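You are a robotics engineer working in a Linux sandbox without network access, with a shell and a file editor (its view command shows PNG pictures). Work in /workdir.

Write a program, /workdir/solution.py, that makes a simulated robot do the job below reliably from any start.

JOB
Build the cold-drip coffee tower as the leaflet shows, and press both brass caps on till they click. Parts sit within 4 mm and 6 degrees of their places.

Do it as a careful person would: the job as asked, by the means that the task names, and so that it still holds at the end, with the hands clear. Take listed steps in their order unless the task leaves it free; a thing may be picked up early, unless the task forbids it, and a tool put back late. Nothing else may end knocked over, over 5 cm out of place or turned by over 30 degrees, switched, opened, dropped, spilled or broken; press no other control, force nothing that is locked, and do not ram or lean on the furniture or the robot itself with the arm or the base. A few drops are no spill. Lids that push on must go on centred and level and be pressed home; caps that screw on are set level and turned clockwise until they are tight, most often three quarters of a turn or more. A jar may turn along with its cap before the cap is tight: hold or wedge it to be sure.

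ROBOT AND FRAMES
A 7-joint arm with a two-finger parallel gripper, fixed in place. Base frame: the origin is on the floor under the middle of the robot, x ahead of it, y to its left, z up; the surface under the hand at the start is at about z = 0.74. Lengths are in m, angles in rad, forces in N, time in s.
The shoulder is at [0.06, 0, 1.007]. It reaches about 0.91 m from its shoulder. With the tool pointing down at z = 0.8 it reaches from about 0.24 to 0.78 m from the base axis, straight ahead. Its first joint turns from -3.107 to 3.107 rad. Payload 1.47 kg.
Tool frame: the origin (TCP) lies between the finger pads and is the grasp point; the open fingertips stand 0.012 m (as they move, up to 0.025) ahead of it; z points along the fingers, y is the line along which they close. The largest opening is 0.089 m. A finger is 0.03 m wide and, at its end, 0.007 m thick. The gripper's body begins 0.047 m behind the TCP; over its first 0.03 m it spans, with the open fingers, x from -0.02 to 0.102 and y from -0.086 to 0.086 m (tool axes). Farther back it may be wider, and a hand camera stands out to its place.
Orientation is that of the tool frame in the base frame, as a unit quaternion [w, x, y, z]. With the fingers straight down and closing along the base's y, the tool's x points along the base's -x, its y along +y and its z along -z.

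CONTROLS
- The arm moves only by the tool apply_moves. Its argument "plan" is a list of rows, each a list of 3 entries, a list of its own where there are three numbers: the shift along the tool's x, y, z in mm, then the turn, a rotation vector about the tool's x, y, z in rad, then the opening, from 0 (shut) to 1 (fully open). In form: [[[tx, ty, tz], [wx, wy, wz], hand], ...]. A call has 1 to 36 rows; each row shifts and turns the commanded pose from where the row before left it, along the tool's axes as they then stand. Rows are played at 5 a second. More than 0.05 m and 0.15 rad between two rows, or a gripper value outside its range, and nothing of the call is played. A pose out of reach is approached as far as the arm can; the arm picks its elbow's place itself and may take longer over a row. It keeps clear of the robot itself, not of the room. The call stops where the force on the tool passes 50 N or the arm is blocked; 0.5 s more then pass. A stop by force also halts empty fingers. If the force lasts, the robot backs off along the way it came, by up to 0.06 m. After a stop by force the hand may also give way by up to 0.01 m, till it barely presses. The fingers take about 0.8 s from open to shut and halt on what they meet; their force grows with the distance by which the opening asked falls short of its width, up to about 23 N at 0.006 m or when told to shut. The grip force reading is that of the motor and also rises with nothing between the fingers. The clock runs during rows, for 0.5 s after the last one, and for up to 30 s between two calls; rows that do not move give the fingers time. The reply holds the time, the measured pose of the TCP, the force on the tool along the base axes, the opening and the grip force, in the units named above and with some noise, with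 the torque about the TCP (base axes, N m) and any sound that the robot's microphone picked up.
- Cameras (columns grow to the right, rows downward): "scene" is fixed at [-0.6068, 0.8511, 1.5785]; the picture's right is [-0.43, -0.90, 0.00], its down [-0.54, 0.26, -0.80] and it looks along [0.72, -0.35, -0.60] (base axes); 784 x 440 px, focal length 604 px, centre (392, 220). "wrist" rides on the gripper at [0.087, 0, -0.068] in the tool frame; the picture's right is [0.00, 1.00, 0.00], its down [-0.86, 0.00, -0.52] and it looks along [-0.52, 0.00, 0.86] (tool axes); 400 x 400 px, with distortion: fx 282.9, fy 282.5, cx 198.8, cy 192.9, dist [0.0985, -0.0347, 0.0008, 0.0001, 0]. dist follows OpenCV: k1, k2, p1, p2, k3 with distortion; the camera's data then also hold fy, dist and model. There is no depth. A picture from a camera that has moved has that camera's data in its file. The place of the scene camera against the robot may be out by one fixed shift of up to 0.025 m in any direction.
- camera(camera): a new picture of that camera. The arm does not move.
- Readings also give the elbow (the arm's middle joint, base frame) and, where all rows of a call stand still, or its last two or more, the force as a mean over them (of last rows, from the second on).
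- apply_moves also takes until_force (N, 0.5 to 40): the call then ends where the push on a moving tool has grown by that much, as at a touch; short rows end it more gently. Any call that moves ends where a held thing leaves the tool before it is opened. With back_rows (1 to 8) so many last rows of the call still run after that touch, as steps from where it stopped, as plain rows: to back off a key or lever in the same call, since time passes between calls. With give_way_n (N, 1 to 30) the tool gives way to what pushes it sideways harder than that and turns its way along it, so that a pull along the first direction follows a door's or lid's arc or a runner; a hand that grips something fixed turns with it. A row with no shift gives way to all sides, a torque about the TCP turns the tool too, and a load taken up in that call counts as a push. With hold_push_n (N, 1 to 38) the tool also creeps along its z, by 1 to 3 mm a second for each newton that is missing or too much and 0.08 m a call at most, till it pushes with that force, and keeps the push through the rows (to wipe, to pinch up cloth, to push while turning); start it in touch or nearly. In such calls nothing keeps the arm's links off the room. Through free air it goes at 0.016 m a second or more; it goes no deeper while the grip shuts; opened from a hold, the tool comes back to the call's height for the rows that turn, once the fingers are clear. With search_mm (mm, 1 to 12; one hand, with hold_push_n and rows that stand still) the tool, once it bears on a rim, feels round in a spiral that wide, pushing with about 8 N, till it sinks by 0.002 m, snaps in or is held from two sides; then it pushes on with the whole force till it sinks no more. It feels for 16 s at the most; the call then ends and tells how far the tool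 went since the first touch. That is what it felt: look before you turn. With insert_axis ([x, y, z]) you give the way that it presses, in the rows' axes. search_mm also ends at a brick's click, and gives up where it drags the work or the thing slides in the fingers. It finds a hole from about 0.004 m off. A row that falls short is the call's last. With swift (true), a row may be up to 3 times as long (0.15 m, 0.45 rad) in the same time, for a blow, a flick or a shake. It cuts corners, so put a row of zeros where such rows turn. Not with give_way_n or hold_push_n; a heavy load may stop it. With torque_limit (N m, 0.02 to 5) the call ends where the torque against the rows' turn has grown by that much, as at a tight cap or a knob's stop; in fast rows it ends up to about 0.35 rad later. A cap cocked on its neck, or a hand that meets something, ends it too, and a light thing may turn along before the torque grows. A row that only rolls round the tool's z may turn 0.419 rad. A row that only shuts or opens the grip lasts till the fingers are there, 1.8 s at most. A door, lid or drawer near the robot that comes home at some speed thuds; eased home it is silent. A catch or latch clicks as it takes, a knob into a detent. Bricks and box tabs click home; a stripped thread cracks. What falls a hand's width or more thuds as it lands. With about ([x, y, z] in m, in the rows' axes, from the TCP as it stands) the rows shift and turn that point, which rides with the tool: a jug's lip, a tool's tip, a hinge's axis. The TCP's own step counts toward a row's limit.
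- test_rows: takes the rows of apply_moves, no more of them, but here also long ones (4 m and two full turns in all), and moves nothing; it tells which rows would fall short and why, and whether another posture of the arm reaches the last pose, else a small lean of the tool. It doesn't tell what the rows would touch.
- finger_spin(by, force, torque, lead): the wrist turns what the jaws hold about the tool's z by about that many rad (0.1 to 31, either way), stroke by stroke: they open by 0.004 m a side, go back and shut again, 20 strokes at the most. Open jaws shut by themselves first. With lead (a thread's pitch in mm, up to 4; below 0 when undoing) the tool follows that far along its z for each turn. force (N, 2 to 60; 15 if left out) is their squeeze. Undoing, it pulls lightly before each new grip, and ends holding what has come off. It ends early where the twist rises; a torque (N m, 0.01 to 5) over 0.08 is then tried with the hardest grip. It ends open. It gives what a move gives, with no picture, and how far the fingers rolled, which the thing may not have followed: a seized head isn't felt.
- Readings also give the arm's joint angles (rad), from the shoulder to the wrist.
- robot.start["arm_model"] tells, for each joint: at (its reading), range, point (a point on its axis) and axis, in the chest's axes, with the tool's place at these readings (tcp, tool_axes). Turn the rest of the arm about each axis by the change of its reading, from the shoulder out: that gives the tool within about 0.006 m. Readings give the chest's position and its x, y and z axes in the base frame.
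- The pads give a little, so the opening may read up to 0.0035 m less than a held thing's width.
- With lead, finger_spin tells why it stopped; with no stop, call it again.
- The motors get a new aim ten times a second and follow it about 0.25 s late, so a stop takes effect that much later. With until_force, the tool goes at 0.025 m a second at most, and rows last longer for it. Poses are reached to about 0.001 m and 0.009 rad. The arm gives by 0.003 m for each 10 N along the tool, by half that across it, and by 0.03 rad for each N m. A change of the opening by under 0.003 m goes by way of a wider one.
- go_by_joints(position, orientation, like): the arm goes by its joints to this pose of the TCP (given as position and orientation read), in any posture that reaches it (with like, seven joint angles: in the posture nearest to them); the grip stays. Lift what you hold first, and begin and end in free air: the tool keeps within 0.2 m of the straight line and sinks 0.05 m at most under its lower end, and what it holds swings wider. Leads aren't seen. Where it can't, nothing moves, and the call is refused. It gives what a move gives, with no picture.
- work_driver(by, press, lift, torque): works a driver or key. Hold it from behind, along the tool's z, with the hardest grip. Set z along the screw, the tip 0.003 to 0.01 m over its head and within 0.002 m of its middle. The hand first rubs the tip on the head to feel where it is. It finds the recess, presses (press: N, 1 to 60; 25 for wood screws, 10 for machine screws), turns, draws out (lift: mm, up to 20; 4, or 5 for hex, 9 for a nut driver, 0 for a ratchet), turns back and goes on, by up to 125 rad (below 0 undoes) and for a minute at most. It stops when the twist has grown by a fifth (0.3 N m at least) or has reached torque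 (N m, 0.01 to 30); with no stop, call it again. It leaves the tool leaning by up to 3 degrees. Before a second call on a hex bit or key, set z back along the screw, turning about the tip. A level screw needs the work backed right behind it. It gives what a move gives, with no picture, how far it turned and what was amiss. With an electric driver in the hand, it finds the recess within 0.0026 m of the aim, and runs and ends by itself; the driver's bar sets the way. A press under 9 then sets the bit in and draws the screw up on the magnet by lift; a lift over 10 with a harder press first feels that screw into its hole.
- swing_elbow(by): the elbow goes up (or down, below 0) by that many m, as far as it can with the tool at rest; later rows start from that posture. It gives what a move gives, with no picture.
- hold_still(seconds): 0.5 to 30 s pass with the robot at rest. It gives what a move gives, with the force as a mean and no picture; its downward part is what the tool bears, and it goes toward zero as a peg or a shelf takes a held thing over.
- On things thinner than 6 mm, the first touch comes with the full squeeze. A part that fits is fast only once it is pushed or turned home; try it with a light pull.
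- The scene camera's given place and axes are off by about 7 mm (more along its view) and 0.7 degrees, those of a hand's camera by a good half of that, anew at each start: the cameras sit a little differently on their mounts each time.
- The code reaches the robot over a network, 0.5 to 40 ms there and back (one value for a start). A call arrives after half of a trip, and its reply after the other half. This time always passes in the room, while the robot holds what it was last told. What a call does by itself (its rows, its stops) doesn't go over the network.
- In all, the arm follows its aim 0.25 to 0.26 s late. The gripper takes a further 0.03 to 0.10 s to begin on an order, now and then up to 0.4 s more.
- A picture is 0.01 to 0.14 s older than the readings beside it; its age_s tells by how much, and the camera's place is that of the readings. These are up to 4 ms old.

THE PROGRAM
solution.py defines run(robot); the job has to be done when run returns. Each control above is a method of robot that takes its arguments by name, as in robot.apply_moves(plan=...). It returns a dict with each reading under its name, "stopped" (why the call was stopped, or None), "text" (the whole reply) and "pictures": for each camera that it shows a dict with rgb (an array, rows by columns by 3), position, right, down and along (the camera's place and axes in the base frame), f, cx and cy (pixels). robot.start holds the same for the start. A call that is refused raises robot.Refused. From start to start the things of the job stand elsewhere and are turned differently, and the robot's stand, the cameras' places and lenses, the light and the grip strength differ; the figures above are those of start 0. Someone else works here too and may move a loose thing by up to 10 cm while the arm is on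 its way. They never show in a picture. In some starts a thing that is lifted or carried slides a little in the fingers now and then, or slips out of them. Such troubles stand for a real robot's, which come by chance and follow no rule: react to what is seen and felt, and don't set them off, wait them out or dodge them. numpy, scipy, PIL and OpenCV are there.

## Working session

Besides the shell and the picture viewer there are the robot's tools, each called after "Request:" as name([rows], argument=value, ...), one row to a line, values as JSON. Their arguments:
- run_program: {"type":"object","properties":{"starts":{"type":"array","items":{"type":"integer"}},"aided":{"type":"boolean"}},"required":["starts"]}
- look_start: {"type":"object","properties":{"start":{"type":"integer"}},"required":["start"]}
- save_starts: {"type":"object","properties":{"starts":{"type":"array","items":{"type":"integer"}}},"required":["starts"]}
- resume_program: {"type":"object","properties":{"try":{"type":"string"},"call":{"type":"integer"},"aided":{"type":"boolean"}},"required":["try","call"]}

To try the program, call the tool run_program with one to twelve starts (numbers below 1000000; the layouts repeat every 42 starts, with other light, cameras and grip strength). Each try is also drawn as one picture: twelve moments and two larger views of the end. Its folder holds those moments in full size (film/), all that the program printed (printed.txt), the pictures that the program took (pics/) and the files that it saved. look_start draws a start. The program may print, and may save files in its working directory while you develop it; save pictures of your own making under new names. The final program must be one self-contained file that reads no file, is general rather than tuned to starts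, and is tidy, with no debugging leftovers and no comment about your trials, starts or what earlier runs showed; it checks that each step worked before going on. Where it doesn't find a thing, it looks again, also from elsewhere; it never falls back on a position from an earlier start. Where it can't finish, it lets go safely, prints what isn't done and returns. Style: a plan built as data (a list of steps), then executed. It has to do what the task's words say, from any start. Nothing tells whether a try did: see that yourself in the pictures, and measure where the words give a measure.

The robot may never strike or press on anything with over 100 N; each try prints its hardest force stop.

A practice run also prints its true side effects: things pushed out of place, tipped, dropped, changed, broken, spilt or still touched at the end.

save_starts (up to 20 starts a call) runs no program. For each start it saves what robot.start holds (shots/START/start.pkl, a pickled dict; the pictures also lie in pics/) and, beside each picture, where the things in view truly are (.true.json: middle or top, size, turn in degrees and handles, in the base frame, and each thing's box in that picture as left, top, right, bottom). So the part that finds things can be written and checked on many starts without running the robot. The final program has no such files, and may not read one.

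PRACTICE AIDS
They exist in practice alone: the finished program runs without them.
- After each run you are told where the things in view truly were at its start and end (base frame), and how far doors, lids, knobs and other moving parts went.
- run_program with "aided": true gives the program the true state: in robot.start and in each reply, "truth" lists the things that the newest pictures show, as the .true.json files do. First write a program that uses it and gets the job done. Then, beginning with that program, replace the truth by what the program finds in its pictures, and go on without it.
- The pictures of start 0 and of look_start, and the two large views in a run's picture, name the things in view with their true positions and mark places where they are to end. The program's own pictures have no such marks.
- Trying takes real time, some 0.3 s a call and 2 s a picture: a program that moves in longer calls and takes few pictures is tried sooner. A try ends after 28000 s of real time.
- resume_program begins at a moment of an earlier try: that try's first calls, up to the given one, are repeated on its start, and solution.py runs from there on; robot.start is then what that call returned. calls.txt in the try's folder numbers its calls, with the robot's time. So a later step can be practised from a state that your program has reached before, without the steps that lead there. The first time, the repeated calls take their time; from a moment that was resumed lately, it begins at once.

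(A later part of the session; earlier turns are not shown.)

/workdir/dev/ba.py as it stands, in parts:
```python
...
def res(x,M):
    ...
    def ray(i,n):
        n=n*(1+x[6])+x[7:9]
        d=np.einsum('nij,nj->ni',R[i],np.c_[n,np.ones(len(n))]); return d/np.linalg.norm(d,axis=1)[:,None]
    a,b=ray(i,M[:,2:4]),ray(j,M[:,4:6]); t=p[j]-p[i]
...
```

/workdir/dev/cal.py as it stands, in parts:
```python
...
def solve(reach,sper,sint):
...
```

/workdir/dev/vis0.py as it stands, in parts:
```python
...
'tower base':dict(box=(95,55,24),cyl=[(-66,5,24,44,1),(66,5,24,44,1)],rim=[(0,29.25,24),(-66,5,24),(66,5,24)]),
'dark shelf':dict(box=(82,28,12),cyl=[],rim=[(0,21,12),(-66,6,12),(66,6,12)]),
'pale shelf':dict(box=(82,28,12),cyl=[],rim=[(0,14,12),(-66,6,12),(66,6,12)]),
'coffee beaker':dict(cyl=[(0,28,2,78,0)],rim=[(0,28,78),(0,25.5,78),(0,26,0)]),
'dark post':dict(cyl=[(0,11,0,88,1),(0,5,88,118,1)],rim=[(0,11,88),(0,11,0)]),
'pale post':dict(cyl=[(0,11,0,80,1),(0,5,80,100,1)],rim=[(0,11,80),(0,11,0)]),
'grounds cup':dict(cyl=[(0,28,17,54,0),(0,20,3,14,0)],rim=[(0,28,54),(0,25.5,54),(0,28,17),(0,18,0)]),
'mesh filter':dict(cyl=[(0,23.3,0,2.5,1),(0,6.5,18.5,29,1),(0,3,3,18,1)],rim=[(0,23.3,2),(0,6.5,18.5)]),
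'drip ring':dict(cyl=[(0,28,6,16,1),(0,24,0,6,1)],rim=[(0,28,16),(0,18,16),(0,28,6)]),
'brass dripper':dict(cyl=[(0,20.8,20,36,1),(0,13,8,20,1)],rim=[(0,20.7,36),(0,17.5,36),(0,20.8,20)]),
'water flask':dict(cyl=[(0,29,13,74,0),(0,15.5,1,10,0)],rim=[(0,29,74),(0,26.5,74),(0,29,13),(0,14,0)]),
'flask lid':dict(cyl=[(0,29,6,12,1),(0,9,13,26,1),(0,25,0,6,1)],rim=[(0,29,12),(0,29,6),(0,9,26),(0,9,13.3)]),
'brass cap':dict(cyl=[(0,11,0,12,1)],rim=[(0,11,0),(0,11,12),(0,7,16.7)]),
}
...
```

```bash
mkdir -p /workdir/src; cd /workdir; cat > src/a_data.py <<'E'
"""Builds the cold-drip coffee tower in the order of its leaflet.

Things are found by fitting their outlines to the wrist camera's pictures; the
same fit calibrates that camera. Each part is looked at before it is gripped,
in the hand before it is seated, and on the tower after it is let go.
"""
import itertools
from dataclasses import dataclass
from functools import cached_property
from typing import NamedTuple

import cv2
import numpy as np
from scipy.spatial import ConvexHull
from scipy.spatial.transform import Rotation

MM = 0.001
UP = np.array([0.0, 0.0, 1.0])
TABLE = 0.741
PIN = 66 * MM


# ---------------------------------------------------------------- the plan

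class Step(NamedTuple):
    action: str    # "fit" a loose part, or "press" a fitted one home
    part: str
    side: int      # 0 on the tower's axis, -1 or 1 on one of its two pins
    height: float  # of the part's foot over the base's foot, mm
    travel: float  # from the first possible touch down to the seat, mm


PLAN = [
    Step("fit", "beaker", 0, 18, 6),
    Step("fit", "dark post", 1, 24, 22),
    Step("fit", "dark post", -1, 24, 22),
    Step("fit", "dark shelf", 0, 112, 32),
    Step("fit", "grounds cup", 0, 110, 14),
    Step("fit", "mesh filter", 0, 128, 36),
    Step("fit", "drip ring", 0, 158, 6),
    Step("fit", "pale post", 1, 124, 20),
    Step("fit", "pale post", -1, 124, 20),
    Step("fit", "pale shelf", 0, 204, 22),
    Step("fit", "brass cap", 1, 216, 10),
    Step("press", "brass cap", 1, 216, 10),
    Step("fit", "brass cap", -1, 216, 10),
    Step("press", "brass cap", -1, 216, 10),
    Step("fit", "dripper", 0, 196, 20),
    Step("fit", "water flask", 0, 222, 10),
    Step("fit", "flask lid", 0, 290, 6),
]


class Trouble(Exception):
    """Something did not work; the message says what."""


# ---------------------------------------------------------------- geometry

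def turn(x=0.0, y=0.0, z=0.0):
    """The rotation matrix of a rotation vector."""
    return cv2.Rodrigues(np.array([x, y, z], float))[0]


def rotvec(matrix):
    return Rotation.from_matrix(matrix).as_rotvec()


def wrap(angle):
    return (angle + np.pi) % (2 * np.pi) - np.pi


def length(vectors):
    return np.sqrt(np.einsum("...i,...i", vectors, vectors))


def unit(vectors):
    return vectors / (length(vectors)[..., None] + 1e-12)


def circle(radius, height, count):
    angles = np.arange(count) * 2 * np.pi / count
    return np.c_[radius * np.cos(angles), radius * np.sin(angles), np.full(count, height)]


def disc(centre, radius, step):
    """A level grid of points around centre."""
    ticks = np.arange(-round(radius / step), round(radius / step) + 1) * step
    x, y = np.meshgrid(ticks, ticks)
    inside = np.hypot(x, y) <= radius + step / 2
    return centre + np.c_[x[inside], y[inside], np.zeros(inside.sum())]


class Pose(NamedTuple):
    p: np.ndarray
    R: np.ndarray

    def __matmul__(self, other):
        return Pose(self.p + self.R @ other.p, self.R @ other.R)

    def inverse(self):
        return Pose(-self.p @ self.R, self.R.T)

    def outward(self, points):
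        return np.asarray(points) @ self.R.T + self.p

    def inward(self, points):
        return (points - self.p) @ self.R

    def shifted(self, by):
        return Pose(self.p + by, self.R)

    def raised(self, by):
        return self.shifted(UP * by)

    @property
    def yaw(self):
        return np.arctan2(self.R[1, 0], self.R[0, 0])

    @property
    def tilt(self):
        return np.arccos(np.clip(self.R[2, 2], -1, 1))


# ---------------------------------------------------------------- the kit

class Hold(NamedTuple):
    """Where the pads go on an upright part, in mm."""
    width: float
    tip: float    # height of the fingertips
    floor: float  # no corner of a finger may go lower
    top: float    # where the gripped face ends


@dataclass
class Shape:
    """A thing's form in mm, with the origin under the middle of its foot."""
    drums: tuple = ()   # upright cylinders: x, radius, low, high
    rims: tuple = ()    # round edges that show: x, radius, height
    boxes: tuple = ()   # y, half length, half width, height
    lines: tuple = ()   # other straight edges that show: start, end
    bore: float = 0     # inner radius of a see-through vessel
    rest: float = 0     # how high over the table it is kept
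    count: int = 1
    hold: Hold = None
    swatch: tuple = ()  # radius and height of a circle that shows its colour
    tint: tuple = ()    # that colour against the mat's: log red/green, blue/green, green

    @property
    def is_round(self):
        return not self.boxes and not self.lines

    @cached_property
    def height(self):
        return MM * max([drum[3] for drum in self.drums] + [box[3] for box in self.boxes] + [0])

    @cached_property
    def radius(self):
        return MM * max([drum[1] for drum in self.drums] + [box[2] for box in self.boxes] + [0])

    @cached_property
    def outline(self):
        """Rows of point, tangent and bulge; a drum's side lies by its bulge off the axis."""
        rows = []

        def add_line(start, end, bulge=0.0, gap=2.5):
            start, span = np.array(start, float), np.subtract(end, start)
            count = max(1, int(length(span) / gap))
            rows.extend([*(start + span * (i + 0.5) / count) * MM, *unit(span), bulge * MM] for i in range(count))

        for x, radius, height in self.rims:
            for point in circle(radius, height, max(20, int(2.5 * radius))):
                rows.append([*(point + [x, 0, 0]) * MM, -point[1] / radius, point[0] / radius, 0, 0])
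        for (x, radius, low, high), side in itertools.product(self.drums, (-1, 1)):
            if high - low > 8:
                add_line([x, 0, low + 2], [x, 0, high - 2], side * radius)
        for y, dx, dy, height in self.boxes:
            corners = [[a * dx, y + b * dy, height] for a, b in ((1, 1), (-1, 1), (-1, -1), (1, -1))]
            for i in range(4):
                add_line(corners[i - 1], corners[i])
        for start, end in self.lines:
            add_line(start, end, gap=12)
        return np.array(rows)

    def hides(self, points, eye):
        """Which points (in this shape's frame) lie behind it as seen from the eye."""
        start = points / MM
        ray = eye / MM - start
        ray[np.abs(ray) < 1e-9] = 1e-9
        skin = 0.3

        def slab(axis, low, high):
            ends = (np.array([[low + skin], [high - skin]]) - start[:, axis]) / ray[:, axis]
            return np.clip(np.sort(ends, axis=0), 0, 1)

        hidden = np.zeros(len(points), bool)
        for x, radius, low, high in self.drums:
            enter, leave = slab(2, low, high)
            off, way = start[:, :2] - [x, 0], ray[:, :2]
            nearest = np.clip(-(off * way).sum(1) / (way * way).sum(1), enter, leave)
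            hidden |= (enter < leave) & (length(off + nearest[:, None] * way) < radius - skin)
        for y, dx, dy, height in self.boxes:
            slabs = np.array([slab(0, -dx, dx), slab(1, y - dy, y + dy), slab(2, 0, height)])
            hidden |= slabs[:, 0].max(0) < slabs[:, 1].min(0)
        return hidden


def post_shape(body, total, tint):
    return Shape(drums=((0, 11, 0, body), (0, 5, body, total)), rims=((0, 11, body), (0, 11, 0)), rest=8,
                 count=2, hold=Hold(22, body - 26, 0, body), swatch=(3, body - 25), tint=tint)


def shelf_shape(hole, tint):
    return Shape(boxes=((0, 82, 28, 12),), rims=((0, hole, 12), (-66, 6, 12), (66, 6, 12)), rest=12,
                 hold=Hold(56, 2, 1.5, 12), swatch=((hole + 28) / 2, 12), tint=tint)


LEAFLET_SLOPE = np.radians(60)


def leaflet_shape():
    def spot(x, y):
        return x, y * np.cos(LEAFLET_SLOPE), 4 + y * np.sin(LEAFLET_SLOPE)

    return Shape(lines=(*((spot(-200, y), spot(200, y)) for y in (0, 8, 94, 182, 270, 300)),
                        *((spot(x, 8), spot(x, 270)) for x in (-210, -201, -121, -40.5, 40.5, 121, 201, 210))))


SHAPES = {
    "base": Shape(boxes=((0, 95, 55, 24),), drums=((-66, 5, 24, 46), (66, 5, 24, 46)),
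                  rims=((0, 29.25, 24),), swatch=(42, 24), tint=(0.2, 0.0, -0.9)),
    "rack": Shape(boxes=((-45, 80, 5, 12), (45, 80, 5, 12), (0, 5, 40, 10))),
    "peg board": Shape(boxes=((0, 95, 24, 8),)),
    "leaflet": leaflet_shape(),
    "beaker": Shape(drums=((0, 28, 0, 78),), rims=((0, 28, 78), (0, 25.5, 78), (0, 26, 0)), bore=25.5,
                    hold=Hold(56, 54, 0, 78), swatch=(12, 30), tint=(-0.12, 0.15, -0.3)),
    "dark post": post_shape(88, 120, tint=(0.3, -0.15, -1.2)),
    "pale post": post_shape(80, 102, tint=(0.2, -0.25, -0.45)),
    "dark shelf": shelf_shape(21, tint=(0.2, 0.0, -0.8)),
    "pale shelf": shelf_shape(14, tint=(0.12, -0.15, -0.05)),
    "grounds cup": Shape(drums=((0, 28, 16, 54), (0, 20, 1, 16)), bore=25.5,
                         rims=((0, 28, 54), (0, 25.5, 54), (0, 28, 17), (0, 18, 0)),
                         hold=Hold(56, 30, 17, 54), swatch=(14, 28), tint=(0.35, -0.5, -0.6)),
    "mesh filter": Shape(drums=((0, 23.3, 0, 2.2), (0, 3, 2.2, 18.5), (0, 6.5, 18.5, 30)),
                         rims=((0, 23.3, 2), (0, 6.5, 18.5)),
                         hold=Hold(13, 19, 4, 29), swatch=(16, 2), tint=(-0.05, 0.2, -0.3)),
    "drip ring": Shape(drums=((0, 28, 6, 16), (0, 24, 0, 6)), rims=((0, 28, 16), (0, 18, 16), (0, 28, 6)),
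                       hold=Hold(56, 7.5, 3, 16), swatch=(23, 16), tint=(-0.05, 0.2, -1.3)),
    "brass cap": Shape(drums=((0, 11, 0, 12), (0, 7, 12, 17)), rims=((0, 11, 0), (0, 11, 12), (0, 7, 16.8)),
                       count=2, hold=Hold(22, 3.5, 2.5, 12), swatch=(5, 8), tint=(0.3, -1.5, -0.5)),
    "dripper": Shape(drums=((0, 20.8, 20, 36), (0, 13, 0, 20)),
                     rims=((0, 20.7, 36), (0, 17.5, 36), (0, 20.8, 20)),
                     hold=Hold(41.5, 23, 22, 36), swatch=(12, 28), tint=(0.3, -1.5, -0.6)),
    "water flask": Shape(drums=((0, 29, 12, 74), (0, 16, 1, 12)), bore=26.5,
                         rims=((0, 29, 74), (0, 26.5, 74), (0, 29, 13), (0, 14, 0)),
                         hold=Hold(58, 50, 13, 74), swatch=(12, 35), tint=(-0.12, 0.15, -0.25)),
    "flask lid": Shape(drums=((0, 29, 6, 12), (0, 9, 12, 28), (0, 25, 0, 6)),
                       rims=((0, 29, 12), (0, 29, 6), (0, 9, 26), (0, 9, 13.3)),
                       hold=Hold(18, 16, 15, 26), swatch=(20, 12), tint=(0.25, -0.05, -0.9)),
}
PARTS = [name for name, shape in SHAPES.items() if shape.hold]


@dataclass(eq=False)
class Thing:
    name: str
    pose: Pose
    score: float = 0.0

    @property
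    def shape(self):
        return SHAPES[self.name]

    @property
    def middle(self):
        return self.pose.outward(UP * self.shape.height / 2)


E
cat > src/b_vision.py <<'E'
# ---------------------------------------------------------------- seeing

OPEN = 0.089
FOUND = 0.45  # share of an outline that must meet edges for the thing to count as seen


def tip_depth(opening):
    """How far the fingertips stand ahead of the TCP; they swing on 55 mm links."""
    return np.sqrt(0.055 ** 2 - (opening / 2 - 0.009) ** 2) - 0.030


class Mount:
    """The wrist camera's pose in the tool frame."""

    def __init__(self):
        axes = np.array([[0, 1, 0], [-0.856, 0, -0.517], [-0.517, 0, 0.856]])
        self.pose = Pose(np.array([0.0866, 0, -0.0682]), unit(axes).T)


class View:
    """A wrist picture, with the tool's pose and opening when it was taken."""

    def __init__(self, picture, tool, opening, mount):
        self.tool, self.opening, self.mount = tool, opening, mount
        self.focal = float(picture["f"]), float(picture.get("fy", picture["f"]))
        self.centre = float(picture["cx"]), float(picture["cy"])
        self.dist = [float(k) for k in picture.get("dist", [0] * 5)]
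        self.image = cv2.GaussianBlur(picture["rgb"].astype(np.float32), (0, 0), 0.6)
        self.image *= 160 / max(np.percentile(self.image, 85), 40)
        self.aim()

    def aim(self):
        """Places the camera by its mount and maps the edges that the fingers leave free."""
        self.camera = self.tool @ self.mount.pose
        free = np.zeros(self.image.shape[:2], np.uint8)
        free[1:-1, 1:-1] = 1
        tip = tip_depth(self.opening)
        section = ((0, 0), (0.008, 0), (0, 0.06), (0.03, 0.06))
        for side in (-1, 1):
            corners = [[x, side * (self.opening / 2 + out), tip - back]
                       for x in (-0.016, 0.016) for out, back in section]
            pixels = self.project(self.tool.outward(corners))
            cv2.fillConvexPoly(free, cv2.convexHull(pixels.round().astype(np.int32)), 0)
        self.free = cv2.erode(free, np.ones((5, 5), np.uint8))
        dx, dy = (cv2.Sobel(self.image, -1, *order, scale=1 / 8) for order in ((1, 0), (0, 1)))
        xx, xy, yy = (cv2.GaussianBlur(square.sum(2), (0, 0), 0.7) for square in (dx * dx, dx * dy, dy * dy))
        strength = xx + yy + 20
        self.field = np.dstack([(yy - xx) / strength, -2 * xy / strength, np.ones_like(xx)]) * self.free[..., None]

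    def distort(self, x, y):
        k1, k2, p1, p2, k3 = self.dist
        r2 = np.minimum(x * x + y * y, 1.5)
        gain = 1 + r2 * (k1 + r2 * (k2 + r2 * k3)) + 2 * (p1 * y + p2 * x)
        return np.stack([(x * gain + p2 * r2) * self.focal[0] + self.centre[0],
                         (y * gain + p1 * r2) * self.focal[1] + self.centre[1]], -1)

    def project(self, points):
        local = self.camera.inward(points)
        flat = np.clip(local[..., :2] / np.maximum(local[..., 2:], 1e-3), -5, 5)
        return self.distort(flat[..., 0], flat[..., 1])

    def shows(self, points):
        return sample(self.free, self.project(points)[None], cv2.INTER_NEAREST)[0] > 0


def sample(image, pixels, how=cv2.INTER_LINEAR):
    return cv2.remap(image, np.asarray(pixels, np.float32), None, how)


def unhidden(view, points, others):
    seen = view.shows(points)
    for other in others:
        if seen.any():
            seen &= ~other.shape.hides(other.pose.inward(points), other.pose.inward(view.camera.p))
    return seen


class Edges(NamedTuple):
    points: np.ndarray  # the outline's points in sight
    slopes: np.ndarray  # how many pixels each moves across the outline per metre of shift
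    gaps: np.ndarray    # pixels from each to the picture's edge; nan where there is none


def match_edges(view, thing, others, reach):
    """Looks for the picture's edge within reach pixels of each outline point."""
    shape, pose, eye = thing.shape, thing.pose, view.camera.p
    points, tangents = pose.outward(shape.outline[:, :3]), shape.outline[:, 3:6] @ pose.R.T
    points = points + shape.outline[:, 6:] * grazing(tangents, eye - points, shape.outline[:, 6:])
    seen = unhidden(view, points, [other for other in others if other is not thing])
    if not shape.bore:
        seen &= ~shape.hides(pose.inward(points), pose.inward(eye))
    seen &= length(np.cross(tangents, unit(eye - points))) > 0.15
    if not seen.any():
        return Edges(np.zeros((0, 3)), np.zeros((0, 3)), np.zeros(0))
    points, tangents = points[seen], tangents[seen]
    pixels = view.project(points)
    rates = (view.project(points[:, None] + 1e-5 * np.eye(3)) - pixels[:, None]) / 1e-5
    along = unit(np.einsum("ni,nij->nj", tangents, rates))
    across = along[:, ::-1] * [-1, 1]
    offsets = np.arange(-reach - 1, reach + 1.1, 0.5)
    line = pixels[:, None] + across[:, None] * offsets[:, None]
    before, on, after = (sample(view.image, line + k * along[:, None], cv2.INTER_CUBIC) for k in (-1, 0, 1))
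    profile = (before + on + after) / 3
    contrast = length(profile[:, 2:] - profile[:, :-2])
    left, peak, right = contrast[:, :-2], contrast[:, 1:-1], contrast[:, 2:]
    askew = length(after - before)[:, 2:-2] / 2
    offsets = offsets[2:-2]
    is_edge = (peak >= left) & (peak > right) & (peak > 3.5) & (askew < 0.5 * peak)
    merit = is_edge * np.sqrt(peak) * np.exp(-0.5 * (offsets / (0.6 * reach)) ** 2)
    best = np.arange(len(points)), merit.argmax(1)
    bend = np.minimum(left[best] - 2 * peak[best] + right[best], -1e-6)
    gaps = offsets[best[1]] + 0.25 * (left[best] - right[best]) / bend
    return Edges(points, np.einsum("nij,nj->ni", rates, across), np.where(is_edge[best], gaps, np.nan))


def grazing(axes, to_eye, bulge):
    """From a drum's axis toward the line where the sight grazes it, per unit of bulge."""
    aside = np.cross(axes, to_eye)
    near = np.clip(bulge / (length(aside)[:, None] + 1e-9), -1, 1)
    return unit(aside) * np.sqrt(1 - near ** 2) + np.cross(unit(aside), axes) * near


def outline_match(views, thing, others=()):
    """The share of the outline in sight that lies on edges, and the share that is in sight."""
    edges = [match_edges(view, thing, others, 1.5) for view in views]
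    hits = sum((np.abs(e.gaps) < np.maximum(0.7, 0.5 * MM * length(e.slopes))).sum() for e in edges)
    seen = sum(len(e.gaps) for e in edges)
    return hits / (seen + 8), seen / len(thing.shape.outline)


def edge_equations(edges, pivot, axes, reach):
    """Weighted rows (shift, turn about the pivot, both along axes) and gaps for least squares."""
    met = ~np.isnan(edges.gaps)
    slopes, gaps = edges.slopes[met], edges.gaps[met]
    weights = 1 / np.sqrt(1 + (gaps / (0.3 * reach)) ** 2)
    rows = np.c_[slopes @ axes, np.cross(edges.points[met] - pivot, slopes) @ axes]
    return rows * weights[:, None], gaps * weights


def nudged(pose, change, pivot, axes):
    rotation = turn(*axes @ change[3:])
    return Pose(pivot + axes @ change[:3] + rotation @ (pose.p - pivot), rotation @ pose.R)


def fit(views, group, slack, others=(), reaches=(4, 3, 2, 1.5), axes=np.eye(3), pivot=None):
    """Moves the group of things as one body onto the edges; slack is the likely error (mm, degrees)."""
    stiffness = 1 / np.maximum(np.r_[np.multiply(slack[:3], MM), np.radians(slack[3:])], 1e-6) ** 2
    pivot = group[0].middle if pivot is None else pivot
    total = np.zeros(6)
    for reach in reaches:
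        pairs = [edge_equations(match_edges(view, thing, others, reach), pivot, axes, reach)
                 for view in views for thing in group]
        rows, gaps = (np.concatenate(column) for column in zip(*pairs))
        change = np.linalg.solve(rows.T @ rows + np.diag(stiffness), rows.T @ gaps - stiffness * total)
        total += change
        for thing in group:
            thing.pose = nudged(thing.pose, change, pivot, axes)


def calibrate(views, things, reaches):
    """Fits the camera's mount together with the things' places."""
    mount = views[0].mount
    size = 6 * (1 + len(things))
    damping = np.diag(np.tile([0.005] * 3 + [0.02] * 3, 1 + len(things)) ** -2.0)
    for reach in reaches:
        normal, right = damping.copy(), np.zeros(size)
        for view, (i, thing) in itertools.product(views, enumerate(things)):
            edges = match_edges(view, thing, things, reach)
            own, gaps = edge_equations(edges, thing.middle, np.eye(3), reach)
            rows = np.c_[-edge_equations(edges, view.camera.p, view.tool.R, reach)[0], own]
            index = np.r_[0:6, 6 * i + 6:6 * i + 12]
            normal[np.ix_(index, index)] += rows.T @ rows
            right[index] += rows.T @ gaps
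        changes = np.linalg.solve(normal, right).reshape(-1, 6)
        mount.pose = nudged(mount.pose, changes[0], mount.pose.p, np.eye(3))
        for thing, change in zip(things, changes[1:]):
            thing.pose = nudged(thing.pose, change, thing.middle, np.eye(3))
        for view in views:
            view.aim()


def agreement(views, outline, places, rotations):
    """How well the outline runs along edges, for each place and each rotation."""
    total = np.zeros((2, len(places), len(rotations)))
    batch = max(1, min(30000, 100000 // (len(rotations) * len(outline))))
    for view in views:
        to_camera = np.swapaxes(rotations, 1, 2) @ view.camera.R
        points, tangents = (np.moveaxis(part @ to_camera, -1, 0).astype(np.float32)
                            for part in (outline[:, :3], outline[:, 3:6]))
        bulge = outline[:, 6].astype(np.float32)
        origins = view.camera.inward(places).astype(np.float32)
        near = np.flatnonzero(np.abs(origins[:, :2]).max(1) < 0.7 * origins[:, 2] + np.abs(points).max())
        for first in range(0, len(near), batch):
            chunk = near[first:first + batch]
            x, y, z = origins[chunk].T[..., None, None] + points[:, None]
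            z = np.maximum(z, 0.02)
            x, y = x / z, y / z
            dx, dy = tangents[0] - x * tangents[2], tangents[1] - y * tangents[2]
            squared = dx * dx + dy * dy + 1e-6
            aside = bulge / z * np.sqrt(squared + (x * dy - y * dx) ** 2) / squared
            pixels = view.distort(x - dy * aside, y + dx * aside)
            field = sample(view.field, pixels.reshape(len(chunk), -1, 2)).reshape(*x.shape, 3)
            along = (field[..., 0] * (dx * dx - dy * dy) + field[..., 1] * 2 * dx * dy) / squared
            total[:, chunk] += along.sum(-1), field[..., 2].sum(-1)
    return total[0] / (total[1] + 0.7 * len(outline))


def thinned(rows, count):
    return rows[np.linspace(0, len(rows) - 1, min(count, len(rows))).astype(int)]


def best_poses(views, outline, places, rotations, count=1, apart=0.012):
    """The poses, no two at the same place, where the outline agrees best with the edges."""
    rotations = np.array(rotations)
    scores = np.hstack([agreement(views, outline, places, rotations[first:first + 100])
                        for first in range(0, len(rotations), 100)])
    best, poses = scores.max(1), []
    while len(poses) < count and best.max() > -1:
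        i = best.argmax()
        poses.append(Pose(places[i], rotations[scores[i].argmax()]))
        best[length(places[:, :2] - places[i, :2]) < apart] = -1
    return poses


def log_tint(views, points, others=()):
    """The median colour at the points as log red/green, blue/green and green; None if out of sight."""
    colours = np.vstack([sample(view.image, view.project(points)[None])[0][unhidden(view, points, others)]
                         for view in views])
    if not len(colours):
        return None
    red, green, blue = np.log(colours + 4).T
    return np.median([red - green, blue - green, green], axis=1)


def rate(views, thing, mat_tint, others=()):
    """Scores a thing by its outline, and lower the more its colour is off."""
    thing.score, _ = outline_match(views, thing, others)
    if mat_tint is not None and thing.shape.tint:
        points = thing.pose.outward(circle(*thing.shape.swatch, 12) * MM)
        tint = log_tint(views, points, [other for other in others if other is not thing])
        if tint is not None:
            known = np.array(thing.shape.tint)
            off = np.abs(tint - mat_tint - known) / ([0.12, 0.15, 0.5] + 0.3 * np.abs(known))
            thing.score /= 1 + max(0.0, off.max() - 1) ** 2
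    return thing


def spins(step, span=2 * np.pi):
    return [turn(z=angle) for angle in np.arange(0, span - 1e-6, step)]


def rest_slack(thing):
    """How far a thing's pose on the table may differ from a rough guess."""
    if thing.name == "base":
        return 10, 10, 2, 0, 0, 5
    return (5, 5, 1, 1, 1, 0) if thing.shape.is_round else (5, 5, 4, 5, 5, 5)


def find_upright(views, name, centre, radius, mat_tint, others=()):
    """Likely places of an upright thing around centre, which lies on the table; best first."""
    shape = SHAPES[name]
    outline = shape.outline
    from_above = ~shape.hides(outline[:, :3], UP * 0.4) | (outline[:, 6] != 0) | bool(shape.bore)
    around_axis = thinned(outline[from_above & (length(outline[:, :2]) < 0.0295)], 36 if shape.is_round else 20)
    is_shelf = name in PARTS and not shape.is_round
    rests = (0, 6, 12) if is_shelf else (shape.rest,)
    places = np.vstack([disc(centre + UP * rest * MM, radius, 3 * MM) for rest in rests])
    poses = best_poses(views, around_axis, places, [np.eye(3)], 4 + 2 * shape.count if shape.is_round else 10)
    if not shape.is_round:
        tilts = [np.eye(3)]
        if is_shelf:
            tilts += [turn(x=a) for a in (-0.28, 0.28)] + [turn(y=a) for a in (-0.14, -0.08, 0.08, 0.14)]
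        rotations = [spin @ tilt for spin in spins(np.radians(2), np.pi) for tilt in tilts]
        poses = [best_poses(views, thinned(outline, 60), pose.p[None], rotations)[0] for pose in poses]
    things = [Thing(name, pose) for pose in poses]
    for thing in things:
        fit(views, [thing], rest_slack(thing), reaches=(3, 2, 1.5) if shape.is_round else (5, 4, 3, 2, 1.5))
        rate(views, thing, mat_tint, others)
    return sorted(things, key=lambda thing: -thing.score)


def find_fixture(views, name, centre, radius, rotations, others):
    """The best place of a thing that is only to be kept clear of."""
    outline = SHAPES[name].outline
    poses = best_poses(views, thinned(outline, 50), disc(centre, radius, 4 * MM), rotations, 4)
    things = [Thing(name, pose) for pose in poses]
    for thing in things:
        fit(views, [thing], (10, 10, 0, 0, 0, 5), others, (4, 3, 2))
        rate(views, thing, None, others)
    return max(things, key=lambda thing: thing.score)


def find_leaflet(views, base, heading):
    """The leaflet behind the base: its level lines give yaw and distance, the others its side."""
    outline = SHAPES["leaflet"].outline
    level = outline[(outline[:, 3] > 0.9) & (np.abs(outline[:, 0]) < 0.12)]
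    things = []
    for yaw in heading - np.pi / 2 + np.radians(np.arange(-50, 50)):
        axes = turn(z=yaw)
        pose = best_poses(views, level, base.p + np.outer(np.arange(0.04, 0.45, 0.002), axes[:, 1]), [axes])[0]
        places = pose.p + np.outer(np.arange(-0.3, 0.3, 0.003), axes[:, 0])
        scores = agreement(views, outline[::3], places, axes[None])[:, 0]
        things.append(Thing("leaflet", Pose(places[scores.argmax()], axes), scores.max()))
    leaflet = max(things, key=lambda thing: thing.score)
    fit(views, [leaflet], (10, 10, 0, 0, 0, 3))
    return rate(views, leaflet, None)


def overlap(one, other):
    """Whether two things claim the same spot."""
    return length(one.middle[:2] - other.middle[:2]) < 0.75 * (one.shape.radius + other.shape.radius)


E
cat > dev/tsurvey.py <<'E'
import sys,pickle,time,glob
exec(open('src/a_data.py').read()+open('src/b_vision.py').read())
np.set_printoptions(suppress=True,linewidth=200,precision=2)
NAME={'tower base':'base','coffee beaker':'beaker','brass dripper':'dripper'}
def tool(r):
    w,x,y,z=r['orientation']; return Pose(np.array(r['position']),Rotation.from_quat([x,y,z,w]).as_matrix())
for f in sys.argv[1:]:
    S=pickle.load(open(f,'rb')); st=S.pop(); T=st['truth']; m=Mount(); t0=time.time()
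    V=[View(s['pictures']['wrist'],tool(s['last']),s['last']['opening'],m) for s in S]
    def show(t):
        d=min(((t.middle-x['centre'])*1000 for x in T if NAME.get(x['name'],x['name'])==t.name),key=length); return f"{t.score:.2f} {d.round(1) if length(d)<8 else 'X'} {np.degrees(t.pose.tilt):.1f}"
    c=V[0].camera.p.copy(); c[2]=TABLE
    B=find_upright(V[:1],'base',c,.3,None); print(f,[show(b) for b in B[:3]],time.time()-t0); base=B[0]
    calibrate(V,[base],(16,12,8,6,4,3,2,2)); rate(V,base,None); print(show(base),(m.pose.p-Mount().pose.p)*1000,rotvec(m.pose.R@Mount().pose.R.T)*1000,time.time()-t0)
    mat=log_tint(V,base.pose.outward(np.vstack([circle(r,0,40) for r in (.115,.13,.145)])))
    all_=[base]
    for n in PARTS:
        C=find_upright(V,n,base.pose.p,.45,mat); all_+=C[:SHAPES[n].count]
        print(n,[show(b) for b in C[:4]],log_tint(V,C[0].pose.outward(circle(*SHAPES[n].swatch,12)*MM))-mat,round(time.time()-t0,1))
    calibrate(V,all_,(2,1.5,1.5)); print((m.pose.p-Mount().pose.p)*1000,rotvec(m.pose.R@Mount().pose.R.T)*1000,time.time()-t0)
    print([show(rate(V,t,mat,all_)) for t in all_])
    L=find_leaflet(V,base.pose,np.arctan2(base.pose.p[1],base.pose.p[0]-.06)); print(L.pose.p,np.degrees(L.pose.yaw),L.score,time.time()-t0)
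    c=np.mean([t.pose.p for t in all_ if 'shelf' in t.name],0); c[2]=base.pose.p[2]
    L=find_fixture(V,'rack',c,.12,spins(np.radians(4),np.pi),all_); print(L.pose.p,np.degrees(L.pose.yaw),L.score,time.time()-t0)
E
export OMP_NUM_THREADS=1 OPENBLAS_NUM_THREADS=1; python3 dev/tsurvey.py runs/008_start{7,30,40}/shots.pkl
```

```text
runs/008_start7/shots.pkl ['0.93 X 0.0', '0.39 X 0.0', '0.28 X 0.0'] 0.2530333995819092
0.95 [-0.   0.4 -0.4] 0.1 [-2.95 -1.52  6.46] [ 5.03 -5.61  2.76] 1.0996284484863281
beaker ['0.71 [ 0.2 -0.1 -1.8] 0.5', '0.53 X 0.7', '0.50 X 0.5', '0.13 X 0.7'] [-0.09  0.12 -0.27] 1.8
dark post ['0.88 [ 0.3 -0.4 -0.5] 0.0', '0.85 [ 0.   0.5 -0.2] 0.1', '0.66 X 0.6', '0.62 X 0.3'] [ 0.23 -0.19 -1.09] 2.5
pale post ['0.80 X 0.1', '0.80 [-0.5 -0.  -0.5] 0.1', '0.78 [-0.3  0.2 -0.5] 0.1', '0.74 X 0.2'] [ 0.24 -0.19 -1.12] 3.2
dark shelf ['0.75 [ 0.1  1.  -1.2] 12.2', '0.21 X 2.7', '0.20 X 9.9', '0.19 X 11.2'] [ 0.16 -0.02 -0.63] 4.5
pale shelf ['0.95 [-0.7  0.2 -0.7] 0.9', '0.18 X 3.3', '0.18 X 7.6', '0.16 X 9.6'] [ 0.1  -0.15  0.01] 5.9
grounds cup ['0.62 [-0.3  0.5 -0.6] 0.4', '0.24 X 0.9', '0.17 X 0.2', '0.17 X 1.0'] [ 0.2  -0.29 -0.48] 6.6
mesh filter ['0.85 [-1.1  0.4 -0. ] 1.3', '0.34 X 0.8', '0.26 X 0.6', '0.20 X 0.3'] [-0.06  0.14 -0.12] 7.1
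drip ring ['0.91 [-0.6  0.2 -1.5] 0.7', '0.42 X 0.8', '0.37 X 1.0', '0.31 X 0.3'] [-0.06  0.14 -1.12] 7.7
brass cap ['0.89 [-0.   0.6 -0. ] 0.1', '0.82 [-0.4  0.4 -0.4] 0.2', '0.29 X 0.4', '0.16 X 0.3'] [ 0.18 -0.86 -0.13] 8.2
dripper ['0.84 [ 0.3 -0.2 -0.6] 0.3', '0.13 X 0.5', '0.10 X 0.5', '0.09 X 0.7'] [ 0.25 -1.13 -0.87] 8.7
water flask ['0.58 [-0.3  0.5 -1.4] 0.8', '0.44 X 0.4', '0.19 X 1.9', '0.18 X 0.7'] [-0.09  0.08 -0.1 ] 9.3
flask lid ['0.90 [ 0.1 -0.1  0.7] 1.0', '0.41 X 1.2', '0.38 X 0.7', '0.26 X 0.9'] [ 0.16 -0.02 -0.62] 9.9
[-2.62 -1.94  6.68] [ 3.96 -6.59  2.76] 10.804558515548706
['0.94 [ 0.   0.4 -0.4] 0.1', '0.75 [ 0.2  0.  -1.2] 0.7', '0.90 [ 0.2 -0.3 -0.3] 0.1', '0.88 [-0.1  0.6 -0.1] 0.1', '0.87 X 0.2', '0.81 [-0.5 -0.1 -0.4] 0.1', '0.80 [ 0.2  0.9 -1.1] 13.5', '0.95 [-0.6  0.1 -0.6] 0.9', '0.62 [-0.5  0.7 -0.5] 0.3', '0.84 [-1.1  0.4  0.4] 2.0', '0.91 [-0.7  0.2 -1.2] 0.9', '0.88 [0.  0.6 0.1] 0.2', '0.84 [-0.5  0.4 -0. ] 0.6', '0.85 [ 0.3 -0.1 -1. ] 0.5', '0.66 [-0.6  0.3 -1.1] 0.2', '0.89 [ 0.2 -0.1  0.8] 1.3']
[0.33 0.67 0.74] -47.0850083933781 0.7402733964248159 12.616527080535889
[0.19 0.76 0.74] 131.8225673415437 0.4781456953642384 13.892852783203125
runs/008_start30/shots.pkl ['0.93 [ 3.6  2.9 -1. ] 0.0', '0.42 X 0.0', '0.39 X 0.0'] 0.20970416069030762
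0.92 [-0.2 -0.5 -0.1] 0.3 [ 0.62 -1.75 -3.3 ] [ 2.38 -6.39 -1.51] 0.9328505992889404
beaker ['0.72 [ 1.   0.2 -1.8] 0.6', '0.43 X 0.3', '0.35 X 0.6', '0.26 X 0.1'] [-0.1   0.12 -0.22] 1.5
dark post ['0.89 [0.1 0.7 0.7] 0.1', '0.83 [-0.3  0.6  0.4] 0.1', '0.70 X 0.2', '0.66 X 0.4'] [ 0.2  -0.1  -0.84] 2.1
pale post ['0.84 [ 0.2 -0.3 -0.2] 0.1', '0.84 X 0.1', '0.78 [-0.2 -0.3  0.3] 0.1', '0.74 X 0.3'] [ 0.14 -0.18 -0.36] 2.7
dark shelf ['0.25 X 1.7', '0.23 X 6.3', '0.20 X 3.7', '0.18 X 8.9'] [ 0.03 -0.09 -0.2 ] 4.0
pale shelf ['0.96 [ 0.  -0.  -0.3] 0.6', '0.24 X 10.7', '0.23 X 9.7', '0.22 X 8.8'] [ 0.1  -0.14  0.05] 5.2
grounds cup ['0.60 [ 0.1 -0.2 -0.8] 0.3', '0.21 X 2.3', '0.20 X 0.4', '0.15 X 0.3'] [ 0.2  -0.3  -0.43] 5.7
mesh filter ['0.82 [0.2 0.1 1.2] 0.2', '0.26 X 0.1', '0.24 X 0.9', '0.18 X 0.7'] [-0.06  0.14 -0.18] 6.2
drip ring ['0.95 [ 0.6  0.4 -0.5] 0.9', '0.49 X 0.3', '0.32 X 1.1', '0.22 X 0.7'] [-0.06  0.13 -0.9 ] 6.7
brass cap ['0.86 [ 0.3  0.3 -0.1] 0.1', '0.85 [-0.2  0.3  0.5] 0.3', '0.13 X 0.3', '0.13 X 0.5'] [ 0.15 -0.78 -0.02] 7.2
dripper ['0.82 [-0.1 -0.2 -0.9] 0.5', '0.09 X 1.1', '0.09 X 0.9', '0.08 X 0.7'] [ 0.17 -0.84  0.02] 7.7
water flask ['0.53 [-0.2  0.  -0.3] 1.9', '0.48 X 0.8', '0.29 X 3.2', '0.24 X 1.1'] [-0.12  0.11 -0.19] 8.3
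flask lid ['0.85 [ 0.2 -0.4  0.4] 0.2', '0.39 X 2.6', '0.35 X 1.0', '0.29 X 0.8'] [ 0.15 -0.   -0.59] 8.8
[ 0.1  -1.94 -2.85] [ 2.03 -5.32 -1.58] 9.723894596099854
['0.91 [-0.2 -0.4 -1. ] 0.2', '0.75 [ 0.8  0.2 -2.3] 0.6', '0.89 [0.2 0.8 0.3] 0.0', '0.85 [-0.2  0.6 -0.3] 0.1', '0.84 [ 0.3 -0.2 -1.1] 0.2', '0.88 X 0.2', '0.25 X 2.2', '0.96 [ 0.2  0.3 -1.4] 0.4', '0.60 [ 0.2 -0.2 -1.7] 0.5', '0.80 [0.1 0.2 0.6] 0.1', '0.95 [ 0.6  0.5 -1.5] 1.3', '0.86 [ 0.5  0.3 -0.9] 0.3', '0.00 [-0.2  0.3  0.5] 0.3', '0.89 [-0.  -0.1 -2.1] 0.4', '0.57 [-0.2  0.4 -1.1] 2.5', '0.86 [ 0.1 -0.2 -0.4] 0.7']
[0.49 0.6  0.74] -43.822234994303614 0.7204968944099379 11.494192361831665
[0.34 0.41 0.74] 132.20996325795176 0.7795275590551181 13.054099559783936
runs/008_start40/shots.pkl ['0.92 [-1.8 -0.6 -1.4] 0.0', '0.30 X 0.0', '0.30 X 0.0'] 0.19748282432556152
0.84 [-0.3 -1.   2.9] 1.0 [ 2.3  -2.72 -6.19] [-7.6   1.69  0.64] 0.921985387802124
beaker ['0.57 [0.3 0.  1.8] 0.2', '0.52 X 0.5', '0.42 X 1.3', '0.23 X 0.8'] [-0.1   0.12 -0.26] 1.5
dark post ['0.86 [-0.5  0.1  4.1] 0.2', '0.84 [-0.9 -0.1  4.5] 0.4', '0.72 X 0.5', '0.68 X 0.6'] [ 0.23 -0.18 -1.13] 2.1
pale post ['0.80 [-1.1 -0.5  4.3] 0.4', '0.79 [-1.5 -0.1  4.4] 0.3', '0.77 X 0.4', '0.75 X 0.1'] [ 0.13 -0.15 -0.46] 2.8
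dark shelf ['0.88 [-0.  -1.7  3.9] 0.6', '0.20 X 0.0', '0.20 X 12.2', '0.19 X 8.2'] [ 0.17 -0.03 -0.59] 4.1
pale shelf ['0.96 [-0.8 -1.7  3.1] 8.3', '0.32 X 15.6', '0.23 X 8.8', '0.23 X 8.8'] [ 0.11 -0.15 -0.02] 5.4
grounds cup ['0.56 [0.2 0.3 2.6] 0.7', '0.28 X 2.2', '0.16 X 0.3', '0.15 X 1.7'] [ 0.18 -0.24 -0.42] 6.0
mesh filter ['0.76 [ 0.1 -0.7  3.7] 0.4', '0.24 X 0.4', '0.24 X 0.2', '0.14 X 0.6'] [-0.07  0.14 -0.21] 6.5
drip ring ['0.93 [-0.1 -0.5  2.1] 1.1', '0.49 X 0.3', '0.31 X 1.0', '0.27 X 0.7'] [-0.06  0.14 -0.95] 7.1
brass cap ['0.87 [-0.3 -0.3  2.9] 0.3', '0.83 [-0.3  0.4  3.3] 0.5', '0.16 X 0.2', '0.14 X 0.3'] [ 0.19 -0.85 -0.1 ] 7.6
dripper ['0.82 [-0.7  0.2  2.1] 0.1', '0.11 X 0.8', '0.11 X 1.2', '0.10 X 0.3'] [ 0.2  -0.86 -0.33] 8.2
water flask ['0.70 [-1.8 -0.7  4.3] 0.1', '0.44 X 0.6', '0.25 X 1.9', '0.21 X 1.9'] [-0.11  0.12 -0.23] 8.8
flask lid ['0.88 [ 0.8 -1.1  4.5] 0.7', '0.39 X 1.5', '0.37 X 1.7', '0.32 X 2.2'] [ 0.15  0.   -0.63] 9.4
[ 3.81 -2.3  -5.54] [-7.15 -0.88  0.92] 10.397212743759155
['0.91 [ 0.2 -0.7  2.6] 0.3', '0.73 [ 0.1 -0.2  1.5] 0.4', '0.90 [-0.1 -0.   3.4] 0.1', '0.85 [-0.4 -0.3  4. ] 0.2', '0.82 [-0.5 -0.5  3.6] 0.2', '0.79 [-0.8  0.1  3.4] 0.2', '0.90 [-0.  -1.2  2.7] 1.0', '0.97 [-0.5 -0.8  1.9] 8.5', '0.61 [-0.1  0.1  1.9] 0.6', '0.84 [ 0.2 -0.3  4.2] 0.3', '0.96 [-0.  -0.6  1.9] 1.3', '0.89 [-0.3 -0.1  2.6] 0.8', '0.84 [-0.4  0.2  3.1] 1.2', '0.85 [-0.6  0.   1.8] 0.1', '0.73 [-1.  -0.4  2.9] 0.1', '0.91 [ 0.5 -0.9  3.8] 0.9']
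[0.49 0.64 0.74] -43.45872862646442 0.6821192052980133 12.447574853897095
[0.19 0.67 0.74] 61.36808801483073 0.8142329020332717 14.082130670547485
```

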